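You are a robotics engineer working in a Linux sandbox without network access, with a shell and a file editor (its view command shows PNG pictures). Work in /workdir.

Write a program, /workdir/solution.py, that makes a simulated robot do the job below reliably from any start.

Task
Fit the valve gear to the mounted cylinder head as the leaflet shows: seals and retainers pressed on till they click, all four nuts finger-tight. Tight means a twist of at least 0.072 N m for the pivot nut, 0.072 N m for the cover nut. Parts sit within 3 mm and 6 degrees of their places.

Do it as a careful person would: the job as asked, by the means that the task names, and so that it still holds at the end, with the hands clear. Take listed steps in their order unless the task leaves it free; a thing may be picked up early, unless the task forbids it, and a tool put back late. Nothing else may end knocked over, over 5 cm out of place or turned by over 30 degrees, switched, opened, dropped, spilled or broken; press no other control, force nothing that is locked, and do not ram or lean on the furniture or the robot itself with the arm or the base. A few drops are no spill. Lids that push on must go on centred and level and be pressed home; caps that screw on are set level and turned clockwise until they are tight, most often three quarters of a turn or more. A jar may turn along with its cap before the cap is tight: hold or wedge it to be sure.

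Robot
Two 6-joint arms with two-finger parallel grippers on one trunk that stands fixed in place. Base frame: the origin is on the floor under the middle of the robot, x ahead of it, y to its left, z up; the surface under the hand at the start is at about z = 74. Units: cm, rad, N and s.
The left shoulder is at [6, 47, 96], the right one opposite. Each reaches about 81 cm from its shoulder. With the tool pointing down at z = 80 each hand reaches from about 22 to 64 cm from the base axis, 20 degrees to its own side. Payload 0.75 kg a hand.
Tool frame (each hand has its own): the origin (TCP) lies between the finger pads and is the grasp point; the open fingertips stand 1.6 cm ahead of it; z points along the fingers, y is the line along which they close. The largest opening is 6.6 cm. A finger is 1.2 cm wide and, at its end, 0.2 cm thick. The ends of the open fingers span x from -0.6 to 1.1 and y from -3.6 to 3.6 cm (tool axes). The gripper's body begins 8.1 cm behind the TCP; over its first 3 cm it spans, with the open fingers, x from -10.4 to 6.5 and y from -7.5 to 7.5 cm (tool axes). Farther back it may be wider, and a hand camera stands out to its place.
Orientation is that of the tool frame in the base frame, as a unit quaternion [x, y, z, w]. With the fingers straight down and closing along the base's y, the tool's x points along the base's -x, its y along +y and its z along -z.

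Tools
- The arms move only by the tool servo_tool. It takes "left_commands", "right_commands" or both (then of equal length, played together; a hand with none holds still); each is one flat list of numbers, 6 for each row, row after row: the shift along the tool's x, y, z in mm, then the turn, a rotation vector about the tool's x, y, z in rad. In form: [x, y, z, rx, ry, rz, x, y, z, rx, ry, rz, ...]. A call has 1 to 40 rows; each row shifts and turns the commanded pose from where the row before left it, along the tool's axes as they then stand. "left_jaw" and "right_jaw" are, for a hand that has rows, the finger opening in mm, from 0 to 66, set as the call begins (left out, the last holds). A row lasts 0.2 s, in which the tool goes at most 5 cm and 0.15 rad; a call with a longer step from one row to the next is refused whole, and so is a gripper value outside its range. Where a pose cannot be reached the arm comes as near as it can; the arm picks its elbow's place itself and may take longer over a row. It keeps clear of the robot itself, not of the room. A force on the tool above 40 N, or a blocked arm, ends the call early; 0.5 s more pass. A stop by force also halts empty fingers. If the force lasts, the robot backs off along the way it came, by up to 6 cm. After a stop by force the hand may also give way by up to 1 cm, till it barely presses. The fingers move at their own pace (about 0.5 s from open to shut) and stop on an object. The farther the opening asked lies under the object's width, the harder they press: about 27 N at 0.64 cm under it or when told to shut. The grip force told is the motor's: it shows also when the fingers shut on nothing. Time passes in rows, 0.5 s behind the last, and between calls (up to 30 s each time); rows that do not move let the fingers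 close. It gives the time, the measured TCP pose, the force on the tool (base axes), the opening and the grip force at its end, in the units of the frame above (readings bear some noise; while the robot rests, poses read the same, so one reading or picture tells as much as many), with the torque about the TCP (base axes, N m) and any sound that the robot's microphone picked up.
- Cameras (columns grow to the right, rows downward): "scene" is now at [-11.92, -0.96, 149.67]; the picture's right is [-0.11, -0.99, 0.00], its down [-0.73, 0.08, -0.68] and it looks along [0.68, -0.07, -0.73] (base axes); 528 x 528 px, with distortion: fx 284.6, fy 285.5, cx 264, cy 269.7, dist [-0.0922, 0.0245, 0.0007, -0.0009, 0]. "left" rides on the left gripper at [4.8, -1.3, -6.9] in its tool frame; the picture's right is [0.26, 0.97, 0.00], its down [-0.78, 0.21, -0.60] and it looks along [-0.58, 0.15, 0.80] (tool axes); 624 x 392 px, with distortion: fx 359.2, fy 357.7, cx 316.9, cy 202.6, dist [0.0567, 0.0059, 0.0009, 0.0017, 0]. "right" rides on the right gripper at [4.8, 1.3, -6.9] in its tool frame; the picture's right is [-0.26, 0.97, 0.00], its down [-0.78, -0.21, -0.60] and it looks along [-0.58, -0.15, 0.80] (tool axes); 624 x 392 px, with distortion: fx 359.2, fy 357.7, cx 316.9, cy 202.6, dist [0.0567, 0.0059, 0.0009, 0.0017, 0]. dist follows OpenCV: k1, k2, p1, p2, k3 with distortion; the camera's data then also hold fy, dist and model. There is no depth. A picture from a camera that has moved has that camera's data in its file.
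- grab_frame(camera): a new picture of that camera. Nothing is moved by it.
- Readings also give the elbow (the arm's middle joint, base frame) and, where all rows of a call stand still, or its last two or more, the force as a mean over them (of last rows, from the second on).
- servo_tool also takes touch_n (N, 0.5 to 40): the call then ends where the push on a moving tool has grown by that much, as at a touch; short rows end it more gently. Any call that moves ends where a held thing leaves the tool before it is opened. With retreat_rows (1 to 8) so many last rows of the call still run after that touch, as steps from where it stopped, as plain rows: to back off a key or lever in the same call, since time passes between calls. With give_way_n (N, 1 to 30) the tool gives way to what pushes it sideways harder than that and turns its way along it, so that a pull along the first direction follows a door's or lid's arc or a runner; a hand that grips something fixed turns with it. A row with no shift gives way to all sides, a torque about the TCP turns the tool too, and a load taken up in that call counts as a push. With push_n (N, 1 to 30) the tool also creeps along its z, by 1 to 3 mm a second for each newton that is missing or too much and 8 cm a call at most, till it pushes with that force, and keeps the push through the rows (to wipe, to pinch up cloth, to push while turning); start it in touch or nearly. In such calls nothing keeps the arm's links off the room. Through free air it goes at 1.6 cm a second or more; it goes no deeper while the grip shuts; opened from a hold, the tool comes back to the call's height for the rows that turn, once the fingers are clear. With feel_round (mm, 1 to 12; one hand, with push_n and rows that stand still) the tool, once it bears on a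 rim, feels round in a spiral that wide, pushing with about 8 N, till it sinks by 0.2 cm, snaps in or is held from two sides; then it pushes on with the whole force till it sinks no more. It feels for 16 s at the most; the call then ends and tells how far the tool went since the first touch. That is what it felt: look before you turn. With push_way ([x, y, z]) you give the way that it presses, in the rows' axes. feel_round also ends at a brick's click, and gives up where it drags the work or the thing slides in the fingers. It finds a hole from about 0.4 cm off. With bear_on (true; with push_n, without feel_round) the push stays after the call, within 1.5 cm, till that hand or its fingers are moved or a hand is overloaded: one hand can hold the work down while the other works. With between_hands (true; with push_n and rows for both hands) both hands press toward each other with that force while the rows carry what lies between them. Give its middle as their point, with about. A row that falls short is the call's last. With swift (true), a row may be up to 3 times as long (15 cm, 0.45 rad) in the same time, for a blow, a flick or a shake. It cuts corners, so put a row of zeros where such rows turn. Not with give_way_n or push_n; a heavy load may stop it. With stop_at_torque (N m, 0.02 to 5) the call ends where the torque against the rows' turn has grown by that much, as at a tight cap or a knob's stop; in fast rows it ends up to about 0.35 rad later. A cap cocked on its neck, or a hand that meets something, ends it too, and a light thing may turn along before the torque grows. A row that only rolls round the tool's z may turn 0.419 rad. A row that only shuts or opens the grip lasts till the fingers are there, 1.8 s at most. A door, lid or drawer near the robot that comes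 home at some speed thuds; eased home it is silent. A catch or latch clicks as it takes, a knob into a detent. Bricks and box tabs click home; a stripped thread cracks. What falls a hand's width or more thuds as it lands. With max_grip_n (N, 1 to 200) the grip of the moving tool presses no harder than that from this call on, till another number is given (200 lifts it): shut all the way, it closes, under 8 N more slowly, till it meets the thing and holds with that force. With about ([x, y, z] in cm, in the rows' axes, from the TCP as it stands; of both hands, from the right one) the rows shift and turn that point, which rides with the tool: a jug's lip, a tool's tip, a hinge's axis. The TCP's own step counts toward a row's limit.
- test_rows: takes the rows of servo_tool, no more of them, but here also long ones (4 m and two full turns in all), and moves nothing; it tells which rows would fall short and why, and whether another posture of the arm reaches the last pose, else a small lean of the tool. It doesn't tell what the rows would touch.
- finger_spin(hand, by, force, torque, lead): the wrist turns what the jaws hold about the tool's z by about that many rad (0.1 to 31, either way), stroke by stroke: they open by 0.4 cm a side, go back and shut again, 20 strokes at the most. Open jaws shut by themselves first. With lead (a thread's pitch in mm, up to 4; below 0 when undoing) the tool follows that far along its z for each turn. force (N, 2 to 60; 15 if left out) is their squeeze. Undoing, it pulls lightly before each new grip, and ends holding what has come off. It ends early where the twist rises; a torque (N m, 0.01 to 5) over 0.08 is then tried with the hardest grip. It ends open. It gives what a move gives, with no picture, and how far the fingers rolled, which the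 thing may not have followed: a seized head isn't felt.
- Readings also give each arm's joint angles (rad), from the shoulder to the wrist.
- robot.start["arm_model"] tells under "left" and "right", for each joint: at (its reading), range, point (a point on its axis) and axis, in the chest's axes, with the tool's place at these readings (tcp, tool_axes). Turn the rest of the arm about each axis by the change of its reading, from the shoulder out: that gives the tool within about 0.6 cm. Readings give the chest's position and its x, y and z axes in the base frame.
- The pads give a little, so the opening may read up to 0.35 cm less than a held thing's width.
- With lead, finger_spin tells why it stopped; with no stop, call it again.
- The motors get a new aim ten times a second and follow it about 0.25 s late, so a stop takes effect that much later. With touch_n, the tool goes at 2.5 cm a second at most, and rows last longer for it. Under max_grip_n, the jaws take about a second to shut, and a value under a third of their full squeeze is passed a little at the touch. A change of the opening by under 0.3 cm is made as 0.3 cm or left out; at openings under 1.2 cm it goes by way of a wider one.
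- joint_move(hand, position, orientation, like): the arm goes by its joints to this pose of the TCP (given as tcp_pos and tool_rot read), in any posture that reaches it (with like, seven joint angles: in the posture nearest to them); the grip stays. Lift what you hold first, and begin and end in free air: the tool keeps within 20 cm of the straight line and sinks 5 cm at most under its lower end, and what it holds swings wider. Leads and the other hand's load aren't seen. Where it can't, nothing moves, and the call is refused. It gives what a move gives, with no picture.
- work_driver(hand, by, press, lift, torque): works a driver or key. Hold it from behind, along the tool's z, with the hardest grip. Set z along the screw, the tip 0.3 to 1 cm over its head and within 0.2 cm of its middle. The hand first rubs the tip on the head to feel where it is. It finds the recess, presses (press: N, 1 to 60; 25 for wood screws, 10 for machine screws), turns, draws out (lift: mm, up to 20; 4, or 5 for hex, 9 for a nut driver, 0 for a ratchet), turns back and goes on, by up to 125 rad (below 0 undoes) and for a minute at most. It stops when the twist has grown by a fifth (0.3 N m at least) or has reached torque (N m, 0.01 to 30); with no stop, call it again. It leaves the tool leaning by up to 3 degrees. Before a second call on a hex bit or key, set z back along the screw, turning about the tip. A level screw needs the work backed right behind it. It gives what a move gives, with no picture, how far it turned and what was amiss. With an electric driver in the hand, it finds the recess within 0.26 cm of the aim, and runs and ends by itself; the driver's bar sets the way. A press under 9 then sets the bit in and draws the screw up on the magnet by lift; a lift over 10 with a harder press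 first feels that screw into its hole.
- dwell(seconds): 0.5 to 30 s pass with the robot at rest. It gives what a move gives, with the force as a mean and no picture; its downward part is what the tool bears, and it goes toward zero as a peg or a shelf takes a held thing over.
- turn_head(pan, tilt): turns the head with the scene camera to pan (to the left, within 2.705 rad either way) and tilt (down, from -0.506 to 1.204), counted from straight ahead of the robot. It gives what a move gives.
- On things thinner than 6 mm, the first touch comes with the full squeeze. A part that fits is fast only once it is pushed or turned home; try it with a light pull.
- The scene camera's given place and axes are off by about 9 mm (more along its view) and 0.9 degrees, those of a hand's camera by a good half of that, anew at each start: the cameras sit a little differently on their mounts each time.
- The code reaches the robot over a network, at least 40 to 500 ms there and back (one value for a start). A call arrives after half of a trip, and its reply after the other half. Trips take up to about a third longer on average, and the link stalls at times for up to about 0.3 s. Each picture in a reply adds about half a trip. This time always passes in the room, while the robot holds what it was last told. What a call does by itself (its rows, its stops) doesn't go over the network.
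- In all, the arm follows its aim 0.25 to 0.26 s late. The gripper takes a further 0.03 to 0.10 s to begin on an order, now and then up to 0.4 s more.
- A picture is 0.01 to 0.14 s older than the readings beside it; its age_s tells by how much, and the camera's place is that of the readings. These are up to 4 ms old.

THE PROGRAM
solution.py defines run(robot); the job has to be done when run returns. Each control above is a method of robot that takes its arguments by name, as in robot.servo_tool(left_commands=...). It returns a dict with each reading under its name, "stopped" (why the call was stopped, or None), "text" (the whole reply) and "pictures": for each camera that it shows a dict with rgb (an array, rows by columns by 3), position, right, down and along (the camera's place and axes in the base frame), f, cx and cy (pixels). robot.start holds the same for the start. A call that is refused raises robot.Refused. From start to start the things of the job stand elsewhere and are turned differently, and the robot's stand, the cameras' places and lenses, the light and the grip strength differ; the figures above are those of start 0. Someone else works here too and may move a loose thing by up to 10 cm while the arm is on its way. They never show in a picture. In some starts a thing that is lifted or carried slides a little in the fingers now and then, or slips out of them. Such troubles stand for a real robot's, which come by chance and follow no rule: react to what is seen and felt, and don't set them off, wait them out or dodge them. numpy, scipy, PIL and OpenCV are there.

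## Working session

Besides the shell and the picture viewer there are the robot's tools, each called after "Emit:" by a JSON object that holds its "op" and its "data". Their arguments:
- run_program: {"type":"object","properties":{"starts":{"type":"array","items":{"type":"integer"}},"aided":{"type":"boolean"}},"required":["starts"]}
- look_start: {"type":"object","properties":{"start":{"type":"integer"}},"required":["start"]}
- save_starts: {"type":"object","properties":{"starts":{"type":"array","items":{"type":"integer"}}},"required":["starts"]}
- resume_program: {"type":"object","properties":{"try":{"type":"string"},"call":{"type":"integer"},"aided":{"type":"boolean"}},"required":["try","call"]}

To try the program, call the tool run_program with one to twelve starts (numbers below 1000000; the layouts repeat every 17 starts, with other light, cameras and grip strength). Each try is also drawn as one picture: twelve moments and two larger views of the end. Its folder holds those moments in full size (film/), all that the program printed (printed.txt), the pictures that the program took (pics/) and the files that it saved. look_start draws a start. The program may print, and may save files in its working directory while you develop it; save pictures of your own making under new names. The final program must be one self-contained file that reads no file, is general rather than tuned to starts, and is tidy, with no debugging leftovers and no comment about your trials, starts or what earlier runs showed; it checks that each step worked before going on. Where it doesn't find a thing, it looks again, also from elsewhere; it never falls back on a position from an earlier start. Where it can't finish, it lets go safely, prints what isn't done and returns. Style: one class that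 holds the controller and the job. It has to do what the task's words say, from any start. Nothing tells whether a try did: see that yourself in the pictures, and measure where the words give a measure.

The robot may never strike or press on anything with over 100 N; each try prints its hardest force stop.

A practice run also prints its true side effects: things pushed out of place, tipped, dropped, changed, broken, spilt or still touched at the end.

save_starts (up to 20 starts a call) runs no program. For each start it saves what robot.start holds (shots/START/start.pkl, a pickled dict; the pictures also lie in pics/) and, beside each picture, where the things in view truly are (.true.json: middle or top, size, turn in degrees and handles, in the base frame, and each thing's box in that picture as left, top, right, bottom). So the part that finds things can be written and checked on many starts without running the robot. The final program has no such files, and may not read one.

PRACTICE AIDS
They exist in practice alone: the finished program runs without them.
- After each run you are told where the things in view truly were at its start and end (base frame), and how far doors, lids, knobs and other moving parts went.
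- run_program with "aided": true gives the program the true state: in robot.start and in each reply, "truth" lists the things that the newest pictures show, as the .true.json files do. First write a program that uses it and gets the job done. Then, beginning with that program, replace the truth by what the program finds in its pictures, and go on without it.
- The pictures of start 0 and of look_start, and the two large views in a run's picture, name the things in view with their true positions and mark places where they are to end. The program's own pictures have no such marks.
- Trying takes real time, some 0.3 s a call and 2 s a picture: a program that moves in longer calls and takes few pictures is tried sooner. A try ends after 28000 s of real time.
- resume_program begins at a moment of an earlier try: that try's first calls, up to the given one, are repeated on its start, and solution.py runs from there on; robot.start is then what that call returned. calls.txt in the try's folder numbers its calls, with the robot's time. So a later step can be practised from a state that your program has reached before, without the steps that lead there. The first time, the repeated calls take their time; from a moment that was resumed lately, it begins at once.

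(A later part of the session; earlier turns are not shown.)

```bash
cd /workdir; cat src/c_parts.py src/d_arm.py
```

```text
# ------------------------------------------------------------ the hand, the head, the parts

def box(x0, x1, half, z0, z1, y=0.0, edges="lhs"):
    return prism(rounded(x0, x1, half) + [0, y], z0, z1, edges=edges)


def slab(first, second, edges="lhs"):
    """A bar along x between two cross sections, each (x, half width, bottom, top)."""
    return solid(*([(x, w, z0), (x, -w, z0), (x, -w, z1), (x, w, z1)] for x, w, z0, z1 in (first, second)), edges=edges)


@functools.lru_cache(maxsize=200)
def fingers_form(opening, whole=False):
    """What a hand's camera sees of the fingers at an opening, in the tool's frame; whole, all of the hand."""
    sections = [(1.6, -0.56, 0.56, 0.0, 0.16), (-2.6, -0.58, 1.43, 0.4, 2.0), (-4.3, -1.1, 2.5, 0.45, 3.0),
                (-8.1, -1.5, 2.5, 0.45, 3.2)]
    if whole:
        sections[1:] = [(0.8, -0.63, 0.7, 0.05, 0.45), (-4.0, -2.22, 1.8, 0.45, 2.4), (-4.6, -2.4, 2.5, 0.45, 3.0),
                        (-8.1, -2.8, 2.5, 0.45, 3.2)]
    solids = []
    for side in (1, -1):
        rings = [[(x, side * (opening / 2 + y), z) for x, y in ((x0, y0), (x1, y0), (x1, y1), (x0, y1))]
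                 for z, x0, x1, y0, y1 in sections]
        solids += [solid(rings[k], rings[k + 1], edges="" if k else "ls") for k in range(len(rings) - 1)]
    if whole:
        solids += [box(-2.9, 2.6, 7.6, -11.1, -8.1), box(2.6, 6.5, 2.4, -9.3, -6.5), box(-10.4, -1.8, 3.5, -14.5, -10.2),
                   box(-2.8, 2.8, 2.9, -22, -11.1)]
    return shape(solids, 0.12)


@functools.lru_cache(maxsize=10)
def hand_cloud(opening):
    return cloud_of(fingers_form(opening, True), 1.5)


def trunk_gap(tool, opening):
    """How far a hand keeps from the robot's own trunk."""
    x, _, z = apply(tool, hand_cloud(min(math.ceil(opening), 6.6))).T
    return np.maximum(x - TRUNK[0], z - TRUNK[1]).min()


def head_form():
    """The cylinder head; x points to its back, and its origin lies on the table under the cover studs."""
    wall = rounded(-5.01, 5.01, 5.11, 2.02, 3)
    solids = [box(-6.05, 6.85, 7.45, 0, 0.95), prism(rounded(-5.61, 5.83, 6.11, 2.43, 3), 0.95, 7.27, edges="h"),
              prism(wall, 7.7, 8.3, [post(0.42, 7.7, 8.3, 2.8, y, edges="h") for y in (2.2, -2.2)], edges="l"),
              prism(wall, 8.3, 9.3, [rounded(-4.39, 4.39, 4.49, 1.46, 3)], edges="hs"), post(0.84, 8.3, 9.3, 2.4)]
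    for side in (1, -1):
        solids += [post(0.9, 7.7, 9.3, 0, 5.7 * side), post(0.8, 8.3, 8.6, -2.3, 2.2 * side),
                   post(0.85, 8.3, 9.3, 0.4, 2.2 * side), post(0.52, 9.3, 12.14, 0.4, 2.2 * side),
                   post(0.32, 8.6, 11.06, -2.3, 2.2 * side), post(0.36, 9.3, 15.0, 0, 5.7 * side, edges="ls")]
        for x, y, radius, low, high, top in ((0, 5.7, 0.39, 15.0, 16.0, 0.31), (0.4, 2.2, 0.38, 12.14, 14.0, 0.3),
                                             (-2.3, 2.2, 0.26, 11.06, 12.3, 0.18)):
            solids += [post(radius, low, high - 0.1, x, y * side, edges="s"),
                       post(radius, high - 0.1, high, x, y * side, top, edges="hs")]
        solids += [prism(circle(0.55, x, 6.5 * side, 6), 0.95, 1.33) for x in (-5.07, 5.92)]
    return shape(solids, 0.2)


def stand_form(rods=()):
    """The wooden stand, with push rods in the holes at these y."""
    return shape([box(-1.5, 1.5, 4.0, 0, 3.0)] + [post(0.3, 3.0, 11.15, 0, y) for y in rods], 0.2)


def part_forms():
    """Each part stands on its origin, turned as it goes on the head."""
    holes = [circle(radius, x, y) for y in (2.2, -2.2) for radius, x in ((0.586, 0), (0.352, 2.4))]
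    rim, pipe = rounded(-5.0, 5.0, 5.1, 2.0, 3), circle(0.4, 0, 6.28, 12)
    return {
        "seal": shape([post(0.645, 0, 0.9, bore=0.345)]),
        "spring": shape([post(1.125, 0, 3.0, bore=0.85)]),
        "retainer": shape([post(1.18, 0.45, 0.9, bore=0.3), post(0.8, 0, 0.45, bore=0.3)]),
        "plate": shape([prism(rounded(-1.05, 3.27, 3.3, 0.8), 0, 0.2, holes, "hs"), box(0.44, 2.77, 0.67, 0.2, 1.55)], 0.12),
        "rod": shape([post(0.3, 0.15, 10.75)], 0.2),
        "rocker": shape([post(0.85, 0, 0.89, bore=0.52), post(0.715, 0.28, 0.745, 2.4),
                         slab((-0.5, 0.67, 0.25, 0.86), (-3.21, 0.4, 0.26, 0.735), "hs"),
                         slab((0.5, 0.66, 0.25, 0.86), (2.4, 0.6, 0.38, 0.78), "s"),
                         post(0.715, 0.745, 1.0, 2.4, top=0.46, edges="hs"), post(0.7, 0, 0.28, 2.4, bore=0.42, edges="ls")], 0.1),
        "pivot nut": shape([prism(circle(0.81, sides=6), 0, 1.2, [circle(0.405)])], 0.1),
        "gasket": shape([prism(rim, 0, 0.2, [rounded(-4.315, 4.315, 4.42, 1.37, 3)])]
                        + [post(0.89, 0, 0.2, 0, y, bore=0.455) for y in (5.7, -5.7)], 0.2),
        "cover": shape([prism(rim, 0, 5.17), prism(rim, 5.17, 5.59, edges="hs", top=rounded(-4.54, 4.54, 4.63, 1.55, 3)),
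                        box(-2.87, 2.87, 0.89, 5.59, 7.0),
                        solid(np.c_[np.full(12, 2.87), pipe], np.c_[np.full(12, 4.3), pipe], edges="hs")]
                       + [post(0.9, 0, 5.5, 0, y, bore=0.42) for y in (5.7, -5.7)], 0.2),
        "cover nut": shape([prism(circle(0.755, sides=6), 0.12, 1.0, [circle(0.405)]), post(0.9, 0, 0.12, bore=0.405)], 0.1),
        "stand": stand_form(),
        "rack": stand_form((2, -2)),
        "sticks": shape([box(x - 0.4, x + 0.4, 5.92, 0, 0.8) for x in (-2.68, 2.68)], 0.2),
        "leaflet": shape([prism(rounded(-9.65, -9.4, 21), 0, 26.5, top=rounded(5.0, 5.25, 21))], 1.0),
        "head": head_form()}


def cloud_of(form, gap=0.3):
    """Points all over a shape's sides and tops, for keeping the hand clear of it."""
    points = []
    for body in form.solids:
        step = gap * (5 if body.radius > 20 else 1.6 if body.radius > 6 else 1)
        points += [row[:3] for row in edge_samples(body, gap, "lh")]
        after_low, after_high, lid = np.roll(body.low, -1, 0), np.roll(body.high, -1, 0), body.high.mean(0)
        for a, b, c, d in zip(body.low, after_low, body.high, after_high):
            across = np.linspace(0, 1, int(norm(b - a) / step) + 1, endpoint=False)[:, None]
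            low, high = a + (b - a) * across, c + (d - c) * across
            side = [low + (high - low) * share for share in np.linspace(0, 1, int(norm(c - a) / step) + 2)]
            top = [high + (lid - high) * share for share in np.linspace(0, 1, int(norm(lid - c) / step) + 2)]
            spots = np.vstack(side + top)
            for hole in body.holes:
                spots = spots[(spots @ hole.normals[:-2].T - hole.offsets[:-2]).max(1) > 0]
            points += list(spots)
    points = np.array(points)
    return points[np.unique(np.round(points / (0.6 * gap)), axis=0, return_index=True)[1]]


# The turn after which a thing looks the same; 0 for a round one.
PERIOD = {name: angle * DEG for angle, names in ((0, ("seal", "spring", "retainer", "rod")), (60, ("pivot nut", "cover nut")),
                                                 (180, ("gasket", "stand", "sticks")),
                                                 (360, ("plate", "rocker", "cover", "rack", "head", "leaflet")))
          for name in names}

# The turns about its x axis, in degrees, after which a part that has toppled comes to rest.
TOPPLED = {"seal": (90,), "spring": (90,), "retainer": (180, 90), "plate": (180, 153, -153), "rod": (90,),
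           "rocker": (90, -90, 180), "pivot nut": (90,), "cover nut": (180, 105)}
TWO_ENDED = ("seal", "spring", "rod", "pivot nut")


def stances_of(name, form, toppled):
    """The poses in which a thing can lie on the bench, with its middle over the origin."""
    stances = []
    for angle in (0,) * (name != "rod") + TOPPLED.get(name, ()) * toppled:
        axes = turn([angle * DEG, 0, 0])
        height = 0.5 * (name == "gasket") - (form.corners @ axes[2]).min()
        stances.append(pose([*-(axes @ form.centre)[:2], height], axes=axes))
    return stances


def middle_of(thing):
    return apply(thing.pose, thing.form.centre)


def has_toppled(thing):
    return not thing.seat and lean_of(thing.pose) > 1


def grips_of(name):
    """Where a part is taken: (x, y, height of the fingertips, heading of the hand, width, cost)."""
    both = (0, math.pi)
    if name == "plate":
        along = [(1.6, 0.7, 0, 0.0), (1.6, 0.7, math.pi, 0.0), (2.55, 0.9, 0, 0.3), (2.85, 1.2, 0, 1.0)]
        across = [(0.0, 0.7, 0.0), (0.55, 1.15, 1.0)]
        return ([(x, 0, z, way, 1.34, cost) for x, z, way, cost in along]
                + [(1.6, y * side, z, side * math.pi / 2, 2.33, cost) for y, z, cost in across for side in (1, -1)])
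    if name == "rocker":
        return [(0, 0, 0.22, way, 1.7, 0.0) for way in both]
    if name == "gasket":
        corners = [(side * 3.0 + 1.6 * math.cos(a), -3.1 + 1.6 * math.sin(a), a + math.pi / 2)
                   for side, angles in ((1, (-15, -45, -75)), (-1, (-105, -135, -165))) for a in np.array(angles) * DEG]
        sides = [(x, -4.76, 0.0) for x in (-2.3, 2.3)] + [(-4.66, y, math.pi / 2) for y in (-2.3, 0, 2.3)]
        return [(x, y, -0.1, heading + way, 0.67, cost) for spots, cost in ((sides, 0.0), (corners, 0.4))
                for x, y, heading in spots for way in both]
    if name == "cover":
        return [(x, 0, 6.1, way, 2.2, 0.3 * abs(x)) for x in (-1.8, 0, 1.8) for way in both]
    height, width = {"seal": (0.25, 1.3), "spring": (1.9, 2.3), "retainer": (0.28, 2.4), "rod": (9.0, 0.6),
                     "pivot nut": (0.35, 1.4), "cover nut": (0.42, 1.3)}[name]
    return [(0, 0, height, 30 * DEG, width, 0.0)]


def pinches_of(name):
    """Where a toppled part can be pinched: (point, the line along which the fingers close, width)."""
    if name == "rocker":
        return [([0, 0, 0.45], level(math.pi / 2), 1.7), ([0, 0, 0.45], UP, 0.9)]
    if name == "plate":
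        return [([1.11, 0, 0.1], level(0), 4.3)]
    height, width = {"seal": (0.45, 1.3), "spring": (1.5, 2.3), "retainer": (0.68, 2.4), "pivot nut": (0.6, 1.6),
                     "cover nut": (0.45, 1.65)}[name]
    return [([0, 0, height], level(angle * DEG), width) for angle in range(0, 180, 20)]


def hand_pose(spot, heading, tilt, over):
    """The tool's pose with its fingertips at the spot."""
    axes = tool_axes(heading, tilt, over)
    return pose(np.array(spot, float) - 1.6 * axes[:, 2], axes=axes)


def pressing_pose(spot, head, axes, z):
    """The tool's pose with its fingertips' lowest corners on a part that stands at this height over its seat."""
    corner = np.array([np.clip(-4 * axes[2, 0], -0.5, 0.5), 0, 1.6])
    return pose(apply(head, [*spot.place[:2, 3], z + PRESSED[spot.name][0]]) - axes @ corner, axes=axes)


def stroke_pose(spot, head, z, heading, tilt, over):
    """The tool's pose for turning a nut that stands at z: low on its flats, yet clear of what lies under them."""
    floor = spot.place[2, 3] if spot.name == "pivot nut" else z
    middle = apply(head, [*spot.place[:2, 3], max(z + 0.2, floor + 0.42 + 0.35 * math.sin(tilt))])
    return hand_pose(middle + 0.4 * math.sin(tilt) * level(heading), heading, tilt, over)


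def seat(name, base, x, y, z, gates, leave, sway=0.0):
    """A part's place on a base, the heights at which it meets a stud's tip, a step or a hole, and where to let go.

    Where the camera cannot line the part up well, the hand sways by so much on the way down.
    """
    return Record(name=name, base=base, place=pose([x, y, z]), gates=gates, entry=gates[0], leave=leave, sway=sway,
                  period=0 if "nut" in name else PERIOD[name], part=None, efforts=0, done=False)


def assembly(head):
    """The leaflet's seats in their order."""
    pair, one = (2.2, -2.2), (0,)
    steps = [("seal", -2.3, pair, 8.9, [12.3], 11.7), ("spring", -2.3, pair, 8.4, [12.3], 8.9),
             ("retainer", -2.3, pair, 11.1, [12.3], 11.7), ("plate", 0.4, one, 9.3, [14.0, 12.14], 9.6),
             ("rod", 2.8, pair, 1.5, [9.5, 8.4], 2.0), ("rocker", 0.4, pair, 12.14, [14.0], 12.3),
             ("pivot nut", 0.4, pair, 13.05, [14.0], 13.8), ("gasket", 0, one, 9.3, [16.0], 9.6),
             ("cover", 0, one, 9.5, [16.0], 9.7), ("cover nut", 0, (5.7, -5.7), 15.1, [16.0], 15.8)]
    return [seat(name, head, x, y, *heights) for name, x, ys, *heights in steps for y in ys]


SQUEEZE = {"gasket": 6.0}
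EARS = np.array([[0, 5.7, 0], [0, -5.7, 0]])
PITCH = 0.125

# The parts that click home: their height, and the opening at which both fingertips stand on them.
PRESSED = {"seal": (0.9, 0.92), "retainer": (0.9, 1.3)}

# Each tint's range of greenness, blueness and brightness against the bench.
TINTS = {"green": ((0.22, 9), (0.2, 9), (-9, 9)), "blue": ((-0.25, 0.2), (0.68, 9), (-9, 9)),
         "red": ((-9, -0.2), (-9, 9), (-9, 9)), "brass": ((0.075, 0.3), (-9, 0.5), (-0.9, 9)),
         "steel": ((-0.05, 0.07), (0.17, 0.7), (-0.9, 9)), "black": ((-0.12, 0.15), (-0.1, 0.7), (-9, -0.7)),
         "cork": ((-0.06, 0.1), (-0.6, -0.04), (0.1, 9)), "wood": ((-0.04, 0.09), (-0.15, 0.17), (0.1, 9)),
         "bench": ((-0.05, 0.05), (-0.17, 0.17), (-0.8, 0.35))}

# What can be found on the bench: its tint, the least share of it that has the tint, and how well its edges usually fit.
LOOKS = {"cover": ("red", 0.5, 0.68), "gasket": ("cork", 0.25, 0.88), "sticks": ("wood", 0.3, 0.8),
         "rack": ("wood", 0.25, 0.68), "plate": ("brass", 0.5, 0.87), "rocker": ("steel", 0.35, 0.69),
         "spring": ("blue", 0.4, 0.77), "retainer": ("steel", 0.7, 0.73), "cover nut": ("brass", 0.3, 0.77),
         "pivot nut": ("black", 0.18, 0.86), "seal": ("green", 0.3, 0.79), "rod": ("steel", 0.4, 0.8)}
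SURE, SEEN = 0.72, 0.67  # what a find needs on the bench, and on its seat
BIG = ("cover", "gasket", "sticks", "rack")
SMALL = [name for name in LOOKS if name not in BIG]

# The solids, with their tints, that tell which way round a thing lies.
MARKS = {"cover": [(3, "steel")], "rocker": [(4, "brass")], "gasket": [(1, "cork"), (2, "cork")]}


def usual_score(name, place):
    """How well a thing's edges usually fit; black or thin ones show fewer of them when they lie on their side."""
    dim = name in ("pivot nut", "rod") and lean_of(place) > 1
    return (LOOKS[name][2] if name in LOOKS else 0.68) * (0.82 if dim else 1)


# -------------------------------------------------------------------------- kinematics

JOINTS = [0, 1, 3, 4, 5, 6]


def about_y(angle):
    c, s = math.cos(angle), math.sin(angle)
    return np.array([[c, 0, s], [0, 1, 0], [-s, 0, c]])


def about_z(angle):
    c, s = math.cos(angle), math.sin(angle)
    return np.array([[c, -s, 0], [s, c, 0], [0, 0, 1]])


def links_of(model, chest):
    """An arm's measures, from the robot's own model of it."""
    at, points = np.array(model["at"])[JOINTS], np.array(model["point"])[JOINTS] + chest
    side = np.sign(model["axis"][0][2])
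    upper = about_y(-at[1]) @ about_z(-side * at[0]) @ (points[2] - points[1])
    return Record(shoulder=points[1], upper=upper * [1, 0, 1], fore=norm(points[4] - points[2]),
                  hand=norm(model["tcp"] + chest - points[4]), signs=np.array([side, 1, 1, side, 1, side]),
                  limits=np.array(model["range"])[JOINTS])


def forward(links, q, full=False):
    """The tool's pose at these joint angles; in full, also a point on each joint's axis, and the axes."""
    waist = about_z(q[0])
    fore = waist @ about_y(q[1] + q[2])
    rolled = fore @ about_z(q[3])
    axes = rolled @ about_y(q[4]) @ about_z(q[5])
    elbow = links.shoulder + waist @ about_y(q[1]) @ links.upper
    wrist = elbow + fore[:, 2] * links.fore
    tool = pose(wrist + axes[:, 2] * links.hand, axes=axes)
    if not full:
        return tool
    return (tool, np.array([links.shoulder, links.shoulder, elbow, wrist, wrist, wrist]),
            np.array([UP, waist[:, 1], waist[:, 1], fore[:, 2], rolled[:, 1], axes[:, 2]]))


def jacobian_of(links, q):
    tool, points, axes = forward(links, q, True)
    return np.vstack([np.cross(axes, tool[:3, 3] - points).T, axes.T])


def inverse(links, tool, bend=1):
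    """The joint angles for a tool pose, with the wrist bent this way, or None out of reach."""
    wrist = tool[:3, 3] - tool[:3, 2] * links.hand - links.shoulder
    upper, fore, distance = norm(links.upper), links.fore, norm(wrist)
    if not 12 < distance < upper + fore:
        return None
    crook = math.atan2(links.upper[0], links.upper[2])
    lift = math.acos((distance ** 2 + upper ** 2 - fore ** 2) / (2 * distance * upper))
    a, b = bearing(wrist), math.acos(wrist[2] / distance) - lift - crook
    c = math.acos((distance ** 2 - upper ** 2 - fore ** 2) / (2 * upper * fore)) + crook
    rest = (about_z(a) @ about_y(b + c)).T @ tool[:3, :3]
    return np.array([a, b, c, math.atan2(bend * rest[1, 2], bend * rest[0, 2]), bend * lean_of(rest),
                     math.atan2(bend * rest[2, 1], -bend * rest[2, 0])])


def weight_on(links, q):
    """Roughly the torque (N m) that the arm's own weight puts on each joint."""
    tool, points, axes = forward(links, q, True)
    masses = [(0.8, (points[1] + points[2]) / 2, 2), (0.9, (points[2] + 2 * points[3]) / 3, 3),
              (0.9, apply(tool, [-1, 0, -10]), 6)]
    return sum(np.sum(axes * np.cross(middle - points, -0.098 * mass * UP), 1) * (np.arange(6) < count)
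               for mass, middle, count in masses)


def tool_axes(heading, tilt, over):
    """The fingers down and tilted toward the heading, with the camera over them or under them."""
    return about_z(heading) @ about_y(math.pi - tilt) @ about_z(math.pi * over)


def carried_to(point, origin):
    """How a small shift and turn about the origin moves a pose that lies at the point."""
    out = np.eye(6)
    out[:3, 3:] = np.cross(np.eye(3), point - origin).T
    return out


def spread_along(axes, spread):
    """The covariance, in base axes, of shifts and turns with these spreads along the given axes."""
    both = np.kron(np.eye(2), axes[:3, :3]) * spread
    return both @ both.T
```

```bash
cd /workdir; cat src/e_drive.py src/f_see.py
```

```text
# ----------------------------------------------------------------------------- the job

# A joint trails its command by bias + way * play + load * sag + way * |load| * drag (degrees, N m).
LAG = np.array([[0, 0.14, 0, 0], [0, 0.45, -0.13, 0.06], [0, 0.42, -0.05, 0], [0, 0.15, -0.6, 0], [0, 0.2, -0.3, 0],
                [0, 0.12, 0, 0]]) * DEG
LAG_SPREAD = np.array([[0.1, 0.05, 0, 0], [0.4, 0.25, 0.04, 0.03], [0.3, 0.2, 0.06, 0.02], [0.15, 0.05, 0.3, 0],
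                       [0.2, 0.08, 0.3, 0], [0.2, 0.05, 0, 0]]) * DEG
LAG_NOISE = np.array([0.06, 0.1, 0.13, 0.12, 0.13, 0.14]) * DEG
COMMAND_NOISE = np.repeat([0.07, 0.15 * DEG], 3)
GIVE = np.array([0.33, 0.33, 0.3, 0.6, 0.55, 1.0]) * DEG

# What the readings miss: six joint offsets, three joints' bending, the base's place, the hand's seat.
ERROR_SPREAD = np.r_[np.array([1.2, 1.2, 1.5, 4, 4, 5, 0.05, 0.1, 0.3]) * DEG, [0.15] * 3, [0.08] * 3, [0.3 * DEG] * 3]
BENDING = [1, 2, 4]


class Trouble(Exception):
    pass


class ValveGearJob:
    """Drives both arms by their cameras and fits the valve gear, part by part."""

    def __init__(self, robot):
        self.robot, self.reply, self.sounds = robot, robot.start, []
        self.forms = part_forms()
        self.clouds = {name: cloud_of(form) for name, form in self.forms.items()}
        self.shell = cloud_of(shape(fingers_form(6.6, True).solids[-4:]), 1.5)
        self.things, self.sightings, self.seats, self.head = [], [], assembly(None), None
        self.shunned, self.tried = collections.Counter(), None
        self.lost_at, self.dropped, self.barren = None, set(), []
        self.arms = [self.new_arm(name, 18 * k) for k, name in enumerate(("left", "right"))]
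        self.belief = np.diag(np.tile(ERROR_SPREAD, 2) ** 2)
        self.take_in(robot.start)

    def new_arm(self, name, first):
        start = self.robot.start
        links = links_of(start["arm_model"][name], np.array(start["chest position"]))
        mount = inv(self.read_pose(start, name)) @ view_of(start["pictures"][name]).read
        return Record(name=name, links=links, side=np.sign(links.shoulder[1]), mount=mount, error=np.zeros(18),
                      slots=np.arange(first, first + 18), lag=LAG.copy(), lag_cover=[np.diag(s ** 2) for s in LAG_SPREAD],
                      aim=None, command=None, way=np.zeros(6), synced=False, holds=None, parked=False, bench=np.array([150.0, 120.0, 84.0]))

    # ------------------------------------------------------------------------ readings

    @staticmethod
    def read_pose(reply, name):
        return pose(reply[name + "_tcp_pos"], axes=Rotation.from_quat(reply[name + "_tool_rot"]).as_matrix())

    def call(self, control, **arguments):
        try:
            reply = getattr(self.robot, control)(**arguments)
        except self.robot.Refused as refusal:
            raise Trouble(f"the robot refused a call ({refusal})") from refusal
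        self.take_in(reply)
        return reply

    def take_in(self, reply):
        self.reply = reply
        self.sounds += [word for word in ("click", "snap", "thud", "crack") if word in reply["text"]]
        weights = np.repeat([100, 700], 3)
        for arm in self.arms:
            q = np.array(reply[arm.name + "_joint angles"])[JOINTS] * arm.links.signs
            miss = step_between(forward(arm.links, q), self.read_pose(reply, arm.name)) * weights
            rates = jacobian_of(arm.links, q) * weights[:, None]
            arm.q = q + np.linalg.solve(rates.T @ rates + np.eye(6) * 1500 ** 2, rates.T @ miss)
            arm.opening, arm.squeeze = reply[arm.name + "_grip_width"], reply[arm.name + "_finger_force"]
            arm.force = np.array(reply.get(arm.name + "_mean force", reply[arm.name + "_contact_force"]))

    # ------------------------------------------------------------- where the hands truly are

    @staticmethod
    def joint_error(arm, q):
        error = arm.error[:6].copy()
        error[BENDING] += arm.error[6:9] * weight_on(arm.links, q)[BENDING]
        return error

    def tool(self, arm, q=None):
        q = arm.q if q is None else q
        place = shifted(forward(arm.links, q + self.joint_error(arm, q)), arm.error[9:12])
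        return place @ nudged(np.eye(4), arm.error[12:])

    def joints_for(self, arm, tool):
        """The joint readings at which the tool truly has this pose, or None if there are none."""
        q = inverse(arm.links, shifted(tool @ inv(nudged(np.eye(4), arm.error[12:])), -arm.error[9:12]))
        if q is not None:
            q = wrap(q - self.joint_error(arm, q - arm.error[:6]))
            if np.all((q > arm.links.limits[:, 0] + 0.02) & (q < arm.links.limits[:, 1] - 0.02)) and q[2] > 0.33:
                return q
        return None

    def joints_near(self, arm, tool):
        """Like joints_for, but leans the tool a little about its fingertips where that brings it within reach."""
        tip = apply(tool, [0, 0, 1.6])
        for angle in np.arange(0, 7, 1.5) * DEG:
            for axis in np.vstack([np.eye(3), -np.eye(3)]):
                swing = turn(axis * angle)
                q = self.joints_for(arm, pose(tip - swing @ tip, axes=swing) @ tool)
                if q is not None:
                    return q
        return None

    def error_rates(self, arm, q, point):
        """How a pose seen at this point moves with each of the arm's errors."""
        tool, points, axes = forward(arm.links, q + self.joint_error(arm, q), True)
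        joints = np.vstack([np.cross(axes, point - points).T, axes.T])
        return np.c_[joints, (joints * weight_on(arm.links, q))[:, BENDING], np.eye(6)[:, :3],
                     carried_to(point, tool[:3, 3]) @ np.kron(np.eye(2), tool[:3, :3])]

    # ------------------------------------------------------------------------- motion

    @staticmethod
    def lag_terms(arm, q, way):
        load = weight_on(arm.links, q)
        return np.c_[np.ones(6), way, load, way * np.abs(load)]

    def lag_at(self, arm, q, way):
        return np.sum(arm.lag * self.lag_terms(arm, q, way), 1)

    def resting_aim(self, arm):
        """The joint commands under which the arm stays where it is."""
        return arm.q + self.lag_at(arm, arm.q, np.zeros(6))

    @staticmethod
    def doubt_lag(arm):
        for cover, noise in zip(arm.lag_cover, LAG_NOISE):
            cover[0, 0] += (4 * noise) ** 2

    def learn_lag(self, arm, distance):
        """After a move through free air, updates how far each joint trails its command."""
        terms = self.lag_terms(arm, arm.q, arm.way)
        noise = LAG_NOISE ** 2 + np.linalg.pinv(jacobian_of(arm.links, arm.q)) ** 2 @ COMMAND_NOISE ** 2
        for j, cover in enumerate(arm.lag_cover):
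            cover[0, 0] += (LAG_NOISE[j] * (0.2 + 0.04 * min(distance, 25))) ** 2
            if abs(arm.way[j]) > 0.95:
                gain = cover @ terms[j] / (terms[j] @ cover @ terms[j] + noise[j])
                arm.lag[j] += gain * np.clip(arm.aim[j] - arm.q[j] - arm.lag[j] @ terms[j], -1.5 * DEG, 1.5 * DEG)
                cover -= np.outer(gain, terms[j] @ cover)
        arm.lag[:, 1] = arm.lag[:, 1].clip(0.3 * LAG[:, 1], 2.5 * LAG[:, 1])

    def sync(self, arm, q=None):
        """Commands the arm by an absolute pose, so that its command is known exactly again."""
        q = self.resting_aim(arm) if q is None else q
        place, arm.synced = forward(arm.links, q), True
        self.call("joint_move", hand=arm.name, position=place[:3, 3].tolist(),
                  orientation=Rotation.from_matrix(place[:3, :3]).as_quat().tolist(),
                  like=np.insert(q * arm.links.signs, 2, 0).tolist())
        arm.aim, arm.command = q, place

    def send(self, arm, aims, opening=None, **options):
        """Plays joint commands, a row each; tells whether they ran through."""
        rows = []
        for aim in aims:
            start, goal = arm.command, forward(arm.links, aim)
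            step = step_between(start, goal)
            count = int(max(norm(step[:3]) / 4.8, norm(step[3:]) / 0.145)) + 1
            for k in range(count):
                rest = inv(arm.command) @ nudged(start, step * (k + 1) / count)
                shift, swing = np.round(rest[:3, 3], 2), np.round(turn_vector(rest), 3)
                rows.append([*shift * 10, *swing])
                arm.command = arm.command @ pose(shift, axes=turn(swing))
        if opening is not None:
            options[arm.name + "_jaw"] = float(np.clip(opening * 10, 0, 66))
        arm.aim, arm.parked = aims[-1], False
        for first in range(0, len(rows), 40):
            reply = self.call("servo_tool", **{arm.name + "_commands": np.ravel(rows[first:first + 40]).tolist()}, **options)
            stopped = reply["stopped"] or "commanded pose" in reply["text"] or "out of reach" in reply["text"]
            if stopped:
                arm.aim, arm.synced = self.resting_aim(arm), False
                arm.command = forward(arm.links, arm.aim)
                self.doubt_lag(arm)
            if arm.holds and ("left the tool" in reply["text"] or arm.opening < 0.4 * arm.holds.hold.width):
                self.tried = None
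                raise Trouble(f"the {arm.holds.thing.name} has left the fingers")
            if stopped:
                return False
        return True

    def glide(self, arm, path, speed=4.0, free=True, push=None, pause=0, **options):
        """Moves through joint waypoints, leading each joint by its lag; speed is in cm a row."""
        path = np.array([arm.q, *path])
        poses = [forward(arm.links, q) for q in path]
        steps = np.array([step_between(a, b) for a, b in zip(poses, poses[1:])])
        lengths = np.max([np.linalg.norm(steps[:, :3], axis=1), np.linalg.norm(steps[:, 3:], axis=1) * 28,
                          np.abs(np.diff(path, axis=0)).max(1) * 24], 0)
        marks = np.r_[0, np.cumsum(lengths + 1e-9)]
        count = int(marks[-1] / speed + (2.5 if marks[-1] > 2 * speed else 1.0))
        pace = np.minimum(np.minimum(np.arange(count) + 0.6, count - np.arange(count) - 0.4), 2)
        middle, edge = self.lag_at(arm, arm.q, np.zeros(6)), self.lag_at(arm, arm.q, np.ones(6))
        moving = np.ptp(path, axis=0) > 0.35 * LAG_NOISE
        way, last, aims = ((arm.aim - arm.q - middle) / (edge - middle)).clip(-1, 1), arm.q, []
        for mark in np.cumsum(pace) / pace.sum() * marks[-1]:
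            q = np.array([np.interp(mark, marks, column) for column in path.T])
            way, last, lead = (way + (q - last) / (0.2 * LAG_NOISE)).clip(-1, 1) * moving, q, 0
            if push is not None:
                lead = GIVE * (jacobian_of(arm.links, q)[:3].T @ push) / 100
                way = (lead / (0.1 * DEG)).clip(-1, 1)
            aims.append(q + self.lag_at(arm, q, way) + lead)
        arm.way = way
        done = self.send(arm, [arm.aim] * pause + aims, **options)
        if free and push is None:
            if not done:
                raise Trouble("the arm was stopped on its way")
            self.learn_lag(arm, marks[-1])
        return done

    def line(self, arm, goals, start=None):
        """Joint waypoints along straight lines through the tool poses, or None if they leave the reach."""
        here, path = self.tool(arm) if start is None else start, []
        for goal in goals:
            step = step_between(here, goal)
            count = int(max(norm(step[:3]) / 1.0, norm(step[3:]) / 0.1)) + 1
            path += [self.joints_near(arm, blend(here, goal, (k + 1) / count)) for k in range(count)]
            here = goal
        if any(q is None for q in path) or np.abs(np.diff([path[0], *path], axis=0)).max() > 0.8:
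            return None
        return path

    def slide(self, arm, *goals, speed=1.5, **options):
        path = self.line(arm, goals)
        if path is None:
            raise Trouble("a pose is out of reach")
        return self.glide(arm, path, speed, **options)

    def wiggle(self, arm, goal, radius, loops):
        """Moves to a pose while the wrist draws small circles."""
        end, count = self.joints_near(arm, goal), 8 * loops
        if end is None:
            raise Trouble("a pose is out of reach")
        path, angles = np.linspace(arm.q, end, count + 1)[1:], np.arange(1, count + 1) * math.pi / 4
        swing = radius / arm.links.hand * np.minimum(np.minimum(angles / 4, (angles[-1] - angles) / 2), 1)
        path[:, 3] += swing * np.sin(angles) / max(math.sin(end[4]), 0.4)
        path[:, 4] += swing * np.cos(angles)
        return self.glide(arm, path, max(radius, norm(step_between(self.tool(arm), goal)[:3]) / count), free=False)

    def settle(self, arm, goal, across, height, point=(0, 0, 1.4), turned=1.2 * DEG, tries=5, free=True):
        """Corrects the tool till a point that rides with it lies where the goal has it, asking less with each try."""
        for count in range(tries):
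            here, slack = self.tool(arm), 1.25 ** count
            miss = (apply(goal, point) - apply(here, point)) / slack
            if norm(miss[:2]) < across and abs(miss[2]) < height and norm(step_between(here, goal)[3:]) < turned * slack:
                return
            end = self.joints_near(arm, goal)
            if count and norm(miss) > 0.25 and end is not None:
                arm.lag[:, 0] += 0.7 * (end - arm.q).clip(-1.5 * DEG, 1.5 * DEG)
                self.doubt_lag(arm)
            self.slide(arm, goal, speed=0.6, free=free)

    def grip(self, arm, opening, rows=3, **options):
        """Sets the fingers while the arm stays where it is."""
        return self.send(arm, [self.resting_aim(arm)] * rows, opening, **options)

    def shut(self, arm, force):
        """Closes the fingers with this force, and waits till they stand still."""
        for _ in range(8):
            was = arm.opening
            self.grip(arm, 0, 4, max_grip_n=force)
            if was - arm.opening < 0.03:
                break

    # ------------------------------------------------------------------------- seeing

    def look(self, arm):
        """A hand's view; it also tells how a held thing lies in the fingers."""
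        view = view_of(self.robot.grab_frame(camera=arm.name)["pictures"][arm.name])
        view.arm, view.q, view.opening = arm, arm.q.copy(), arm.opening
        view.held = [(fingers_form(round(arm.opening, 2)), inv(arm.mount))]
        view.pose, arm.view = self.tool(arm) @ arm.mount, view
        if arm.holds:
            view.shows_load = self.in_hand(view)
            view.held.append((arm.holds.thing.form, inv(arm.mount) @ arm.holds.place))
        return view

    def in_hand(self, view):
        """Finds how the held thing lies between the fingers; tells whether the picture shows it."""
        held, best = view.arm.holds, None
        tool, scale = self.tool(view.arm, view.q), min(held.thing.form.radius, 2)
        held.thing.pose = tool @ held.place
        carry = carried_to(held.thing.pose[:3, 3], apply(tool, [0, 0, 1.4]))
        for shift, swing in ((0.1, 1.5), (0.4, 6.0), (0.5, 15.0)):
            spread = np.r_[shift, 0.03, shift, np.array([0.5, swing, 0.5]) * DEG * scale]
            found = self.search(view, held.thing, carry @ spread_along(tool, spread) @ carry.T)
            if best is None or found.score > best.score + 0.08:
                best = found
            if best.score > (0.6 if swing < 2 else 0.5) and best.surprise < 3:
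                break
        if held.thing.name == "gasket":
            best = self.rolled(view, tool, held.thing, best.pose)
        if best.score > 0.35:
            held.place = inv(tool) @ best.pose
        return best.score > 0.35

    @staticmethod
    def rolled(view, tool, gasket, place):
        """The gasket may also roll about the bar by which it is held: the fit that explains most edges."""
        tip, normal = apply(tool, [0, 0, 1.5]), place[:3, 2]
        bar = unit(np.cross(tool[:3, 1], normal))
        axes, carry = np.c_[bar, np.cross(normal, bar), normal], carried_to(place[:3, 3], tip)
        cover = carry @ spread_along(axes, [0.15, 0.03, 0.1, 6 * DEG, 3 * DEG, 1 * DEG]) @ carry.T
        swings = [turn(axes @ [roll, pitch, 0] * DEG) for roll in range(-12, 13, 3) for pitch in (-3, 0, 3)]
        fits = [fit(view, gasket.form, place, cover, reach=6, start=pose(tip - swing @ tip, axes=swing) @ place, tries=6)
                for swing in swings]
        return max(fits, key=lambda f: (f.score - 0.5) * f.length - 0.3 * f.surprise ** 2)

    def find_mount(self, arm, views):
        """Finds the camera's place on the hand from the fingertips' outlines; tells whether they fit."""
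        cover = spread_along(arm.mount, [0.7, 0.7, 1.2, *[0.6 * DEG] * 3])
        places = [pose(arm.mount[:3, 2] * shift) for shift in np.linspace(-2.2, 2.2, 19)]
        shown = [(Record(**{**vars(view), "pose": arm.mount, "held": []}), fingers_form(round(view.opening, 2)))
                 for view in views]
        starts = [fit(view, form, np.eye(4), cover, start=start).pose
                  for view, form in shown for start in sweep(view, form, places, 90, keep=4)]
        fits = max(([fit(view, form, np.eye(4), cover, reach=5, start=start) for view, form in shown] for start in starts),
                   key=lambda row: sum(f.score for f in row))
        self.note("fingers", np.array([f.score for f in fits]), np.array([f.pose[2, 3] for f in fits]))
        if np.mean([f.score for f in fits]) < 0.55:
            return False
        info = np.linalg.inv(cover) + sum(f.info for f in fits)
        step = np.linalg.solve(info, sum(f.info @ step_between(np.eye(4), f.measured) for f in fits))
        arm.mount = inv(nudged(np.eye(4), step)) @ arm.mount
        for view in views:
            view.held = [(view.held[0][0], inv(arm.mount))]
            view.pose = self.tool(arm, view.q) @ arm.mount
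        return True

    def new_thing(self, name, place, doubt=2.0, sure=1.0):
        """A thing that stands on the table about here."""
        toppled = lean_of(place) > 1
        height, tilt = (0.4, 0.08) if name == "gasket" else (0.03, 0.015) if toppled else (0.01, 0.001)
        turned = 1e-3 if PERIOD[name] == 0 and abs(place[2, 2]) > 0.99 else 0.15
        spread = np.array([doubt, doubt, height, tilt, tilt, turned])
        return Record(name=name, form=self.forms[name], pose=place, rest=place, spread=spread, slots=None, seat=None,
                      base=None, sure=sure)

    def forget(self, thing):
        """Strikes a thing, and what rests on it, from the list."""
        if thing:
            self.things = [other for other in self.things if other is not thing and other.base is not thing]
            if thing.seat:
                thing.seat.part = None

    def lose(self, thing, dropped):
        """Notes that a thing has to be found anew, and whether it may have toppled."""
        self.forget(thing)
        self.lost_at, self.barren = middle_of(thing), []
        if dropped:
            self.dropped.add(thing.name)

    def sight_noise(self, view, thing):
        """What the arm's play and a picture's blur add to a sighting, as a covariance."""
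        eye, point = view.pose[:3, 3], thing.pose[:3, 3]
        rates = carried_to(point, self.tool(view.arm, view.q)[:3, 3]) * np.repeat([0.035, 0.1 * DEG], 3)
        ray, pixel = point - eye, norm(point - eye) / (view.f * thing.form.radius)
        depth = np.r_[ray * 0.5 * pixel, 0, 0, 0]
        return rates @ rates.T + np.outer(depth, depth) + np.diag(np.repeat([0, pixel], 3) ** 2)

    def doubt_of(self, view, thing):
        """The covariance of the pose at which this view should show the thing."""
        rates = self.error_rates(view.arm, view.q, thing.pose[:3, 3])
        if thing.slots is None:
            cover = rates @ self.belief[np.ix_(view.arm.slots, view.arm.slots)] @ rates.T + np.diag(thing.spread ** 2)
        else:
            slots, rates = np.r_[view.arm.slots, thing.slots], np.c_[rates, -np.eye(6)]
            cover = rates @ self.belief[np.ix_(slots, slots)] @ rates.T
        return 2 * (cover + self.sight_noise(view, thing))

    def blockers(self, view, thing):
        """The things that may stand between the camera and this one."""
        eye, middle = view.pose[:3, 3], middle_of(thing)
        out = []
        for other in self.things:
            to = middle_of(other) - eye
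            along = np.clip(to @ unit(middle - eye), 0, norm(middle - eye))
            if other is not thing and norm(to - unit(middle - eye) * along) < other.form.radius + thing.form.radius:
                out.append((other.form, other.pose))
        return out

    def search(self, view, thing, cover):
        """The best fit of a thing's shape within its doubt."""
        ray = middle_of(thing) - view.pose[:3, 3]
        flat, size = np.eye(3) - np.outer(unit(ray), unit(ray)), thing.form.radius * view.f / norm(ray)
        across = math.sqrt(np.linalg.eigvalsh(flat @ cover[:3, :3] @ flat)[-1]) * view.f / norm(ray)
        depth = math.sqrt(unit(ray) @ cover[:3, :3] @ unit(ray))
        others, starts = self.blockers(view, thing), [thing.pose]
        if across > 4:
            shares = (0, -0.8, 0.8, -1.6, 1.6) if depth / norm(ray) * size > 2.5 else (0,)
            places = [shifted(thing.pose, unit(ray) * depth * share) for share in shares]
            starts = sweep(view, thing.form, places, min(2.5 * across + 4, 110), others)
        fits = [fit(view, thing.form, thing.pose, cover, others, min(8.0, 3 + 2 * across), start) for start in starts]
        return max(fits, key=lambda f: f.score * min(f.length, 12) / 12 - 0.004 * f.surprise ** 2)

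    def sight(self, view, thing, least):
        """Looks for a thing where it is believed to be; a sighting corrects it and the arm's errors."""
        view.pose = self.tool(view.arm, view.q) @ view.arm.mount
        if thing.name == "stand":
            thing.form = stand_form([rod.offset[1, 3] for rod in self.things if rod.base is thing])
        found = self.search(view, thing, self.doubt_of(view, thing))
        if found.score < least or found.length < 8 or found.surprise > 5:
            return None
        self.record(view, thing, found)
        return found

    def pose_in(self, view, thing):
        """The pose of the head or the stand as this very view shows it."""
        found = self.sight(view, thing, 0.3)
        return found.pose if found else thing.pose

    def record(self, view, thing, found):
        spin = np.r_[0, 0, 0, thing.pose[:3, 2]] * (PERIOD[thing.name] == 0)
        noise = self.sight_noise(view, thing) + np.outer(spin, spin) + np.eye(6) * 1e-9
        weight = found.info - found.info @ np.linalg.solve(found.info + np.linalg.inv(noise), found.info)
        if thing.slots is None:
            thing.pose = thing.rest = nudged(thing.rest, step_between(thing.rest, found.pose) * [1, 1, 0, 0, 0, 1])
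            thing.spread = np.r_[5, 5, thing.spread[2:]]
        relative = inv(view.pose) @ found.pose
        self.sightings.append(Record(arm=view.arm, q=view.q, thing=thing, weight=weight,
                                     relative=inv(view.pose) @ found.measured))
        self.calibrate()
        view.pose = self.tool(view.arm, view.q) @ view.arm.mount
        found.pose = view.pose @ relative

    def calibrate(self):
        """Solves for the arms' errors and the things' poses that explain all sightings best."""
        things = list({id(s.thing): s.thing for s in self.sightings}.values())
        for k, thing in enumerate(things):
            thing.slots = np.arange(6) + 36 + 6 * k
        stiffness = 1 / np.concatenate([ERROR_SPREAD, ERROR_SPREAD] + [thing.spread for thing in things]) ** 2
        for _ in range(6):
            info = np.diag(stiffness)
            pull = -stiffness * np.concatenate([arm.error for arm in self.arms]
                                               + [step_between(thing.rest, thing.pose) for thing in things])
            for s in self.sightings:
                seen = self.tool(s.arm, s.q) @ s.arm.mount @ s.relative
                miss = step_between(s.thing.pose, seen)
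                slots, rates = np.r_[s.arm.slots, s.thing.slots], np.c_[self.error_rates(s.arm, s.q, seen[:3, 3]), -np.eye(6)]
                s.misfit = math.sqrt(max(miss @ s.weight @ miss, 0))
                weighted = rates.T @ s.weight * min(1, 4 / (s.misfit + 1e-9))
                info[np.ix_(slots, slots)] += weighted @ rates
                pull[slots] -= weighted @ miss
            self.belief = np.linalg.inv(info)
            step = self.belief @ pull
            for arm in self.arms:
                arm.error = arm.error + step[arm.slots]
            for thing in things:
                thing.pose = nudged(thing.pose, step[thing.slots])
            if step @ info @ step < 1:
                break
        for thing in self.things:
            if thing.base:
                thing.pose = thing.base.pose @ thing.offset
```

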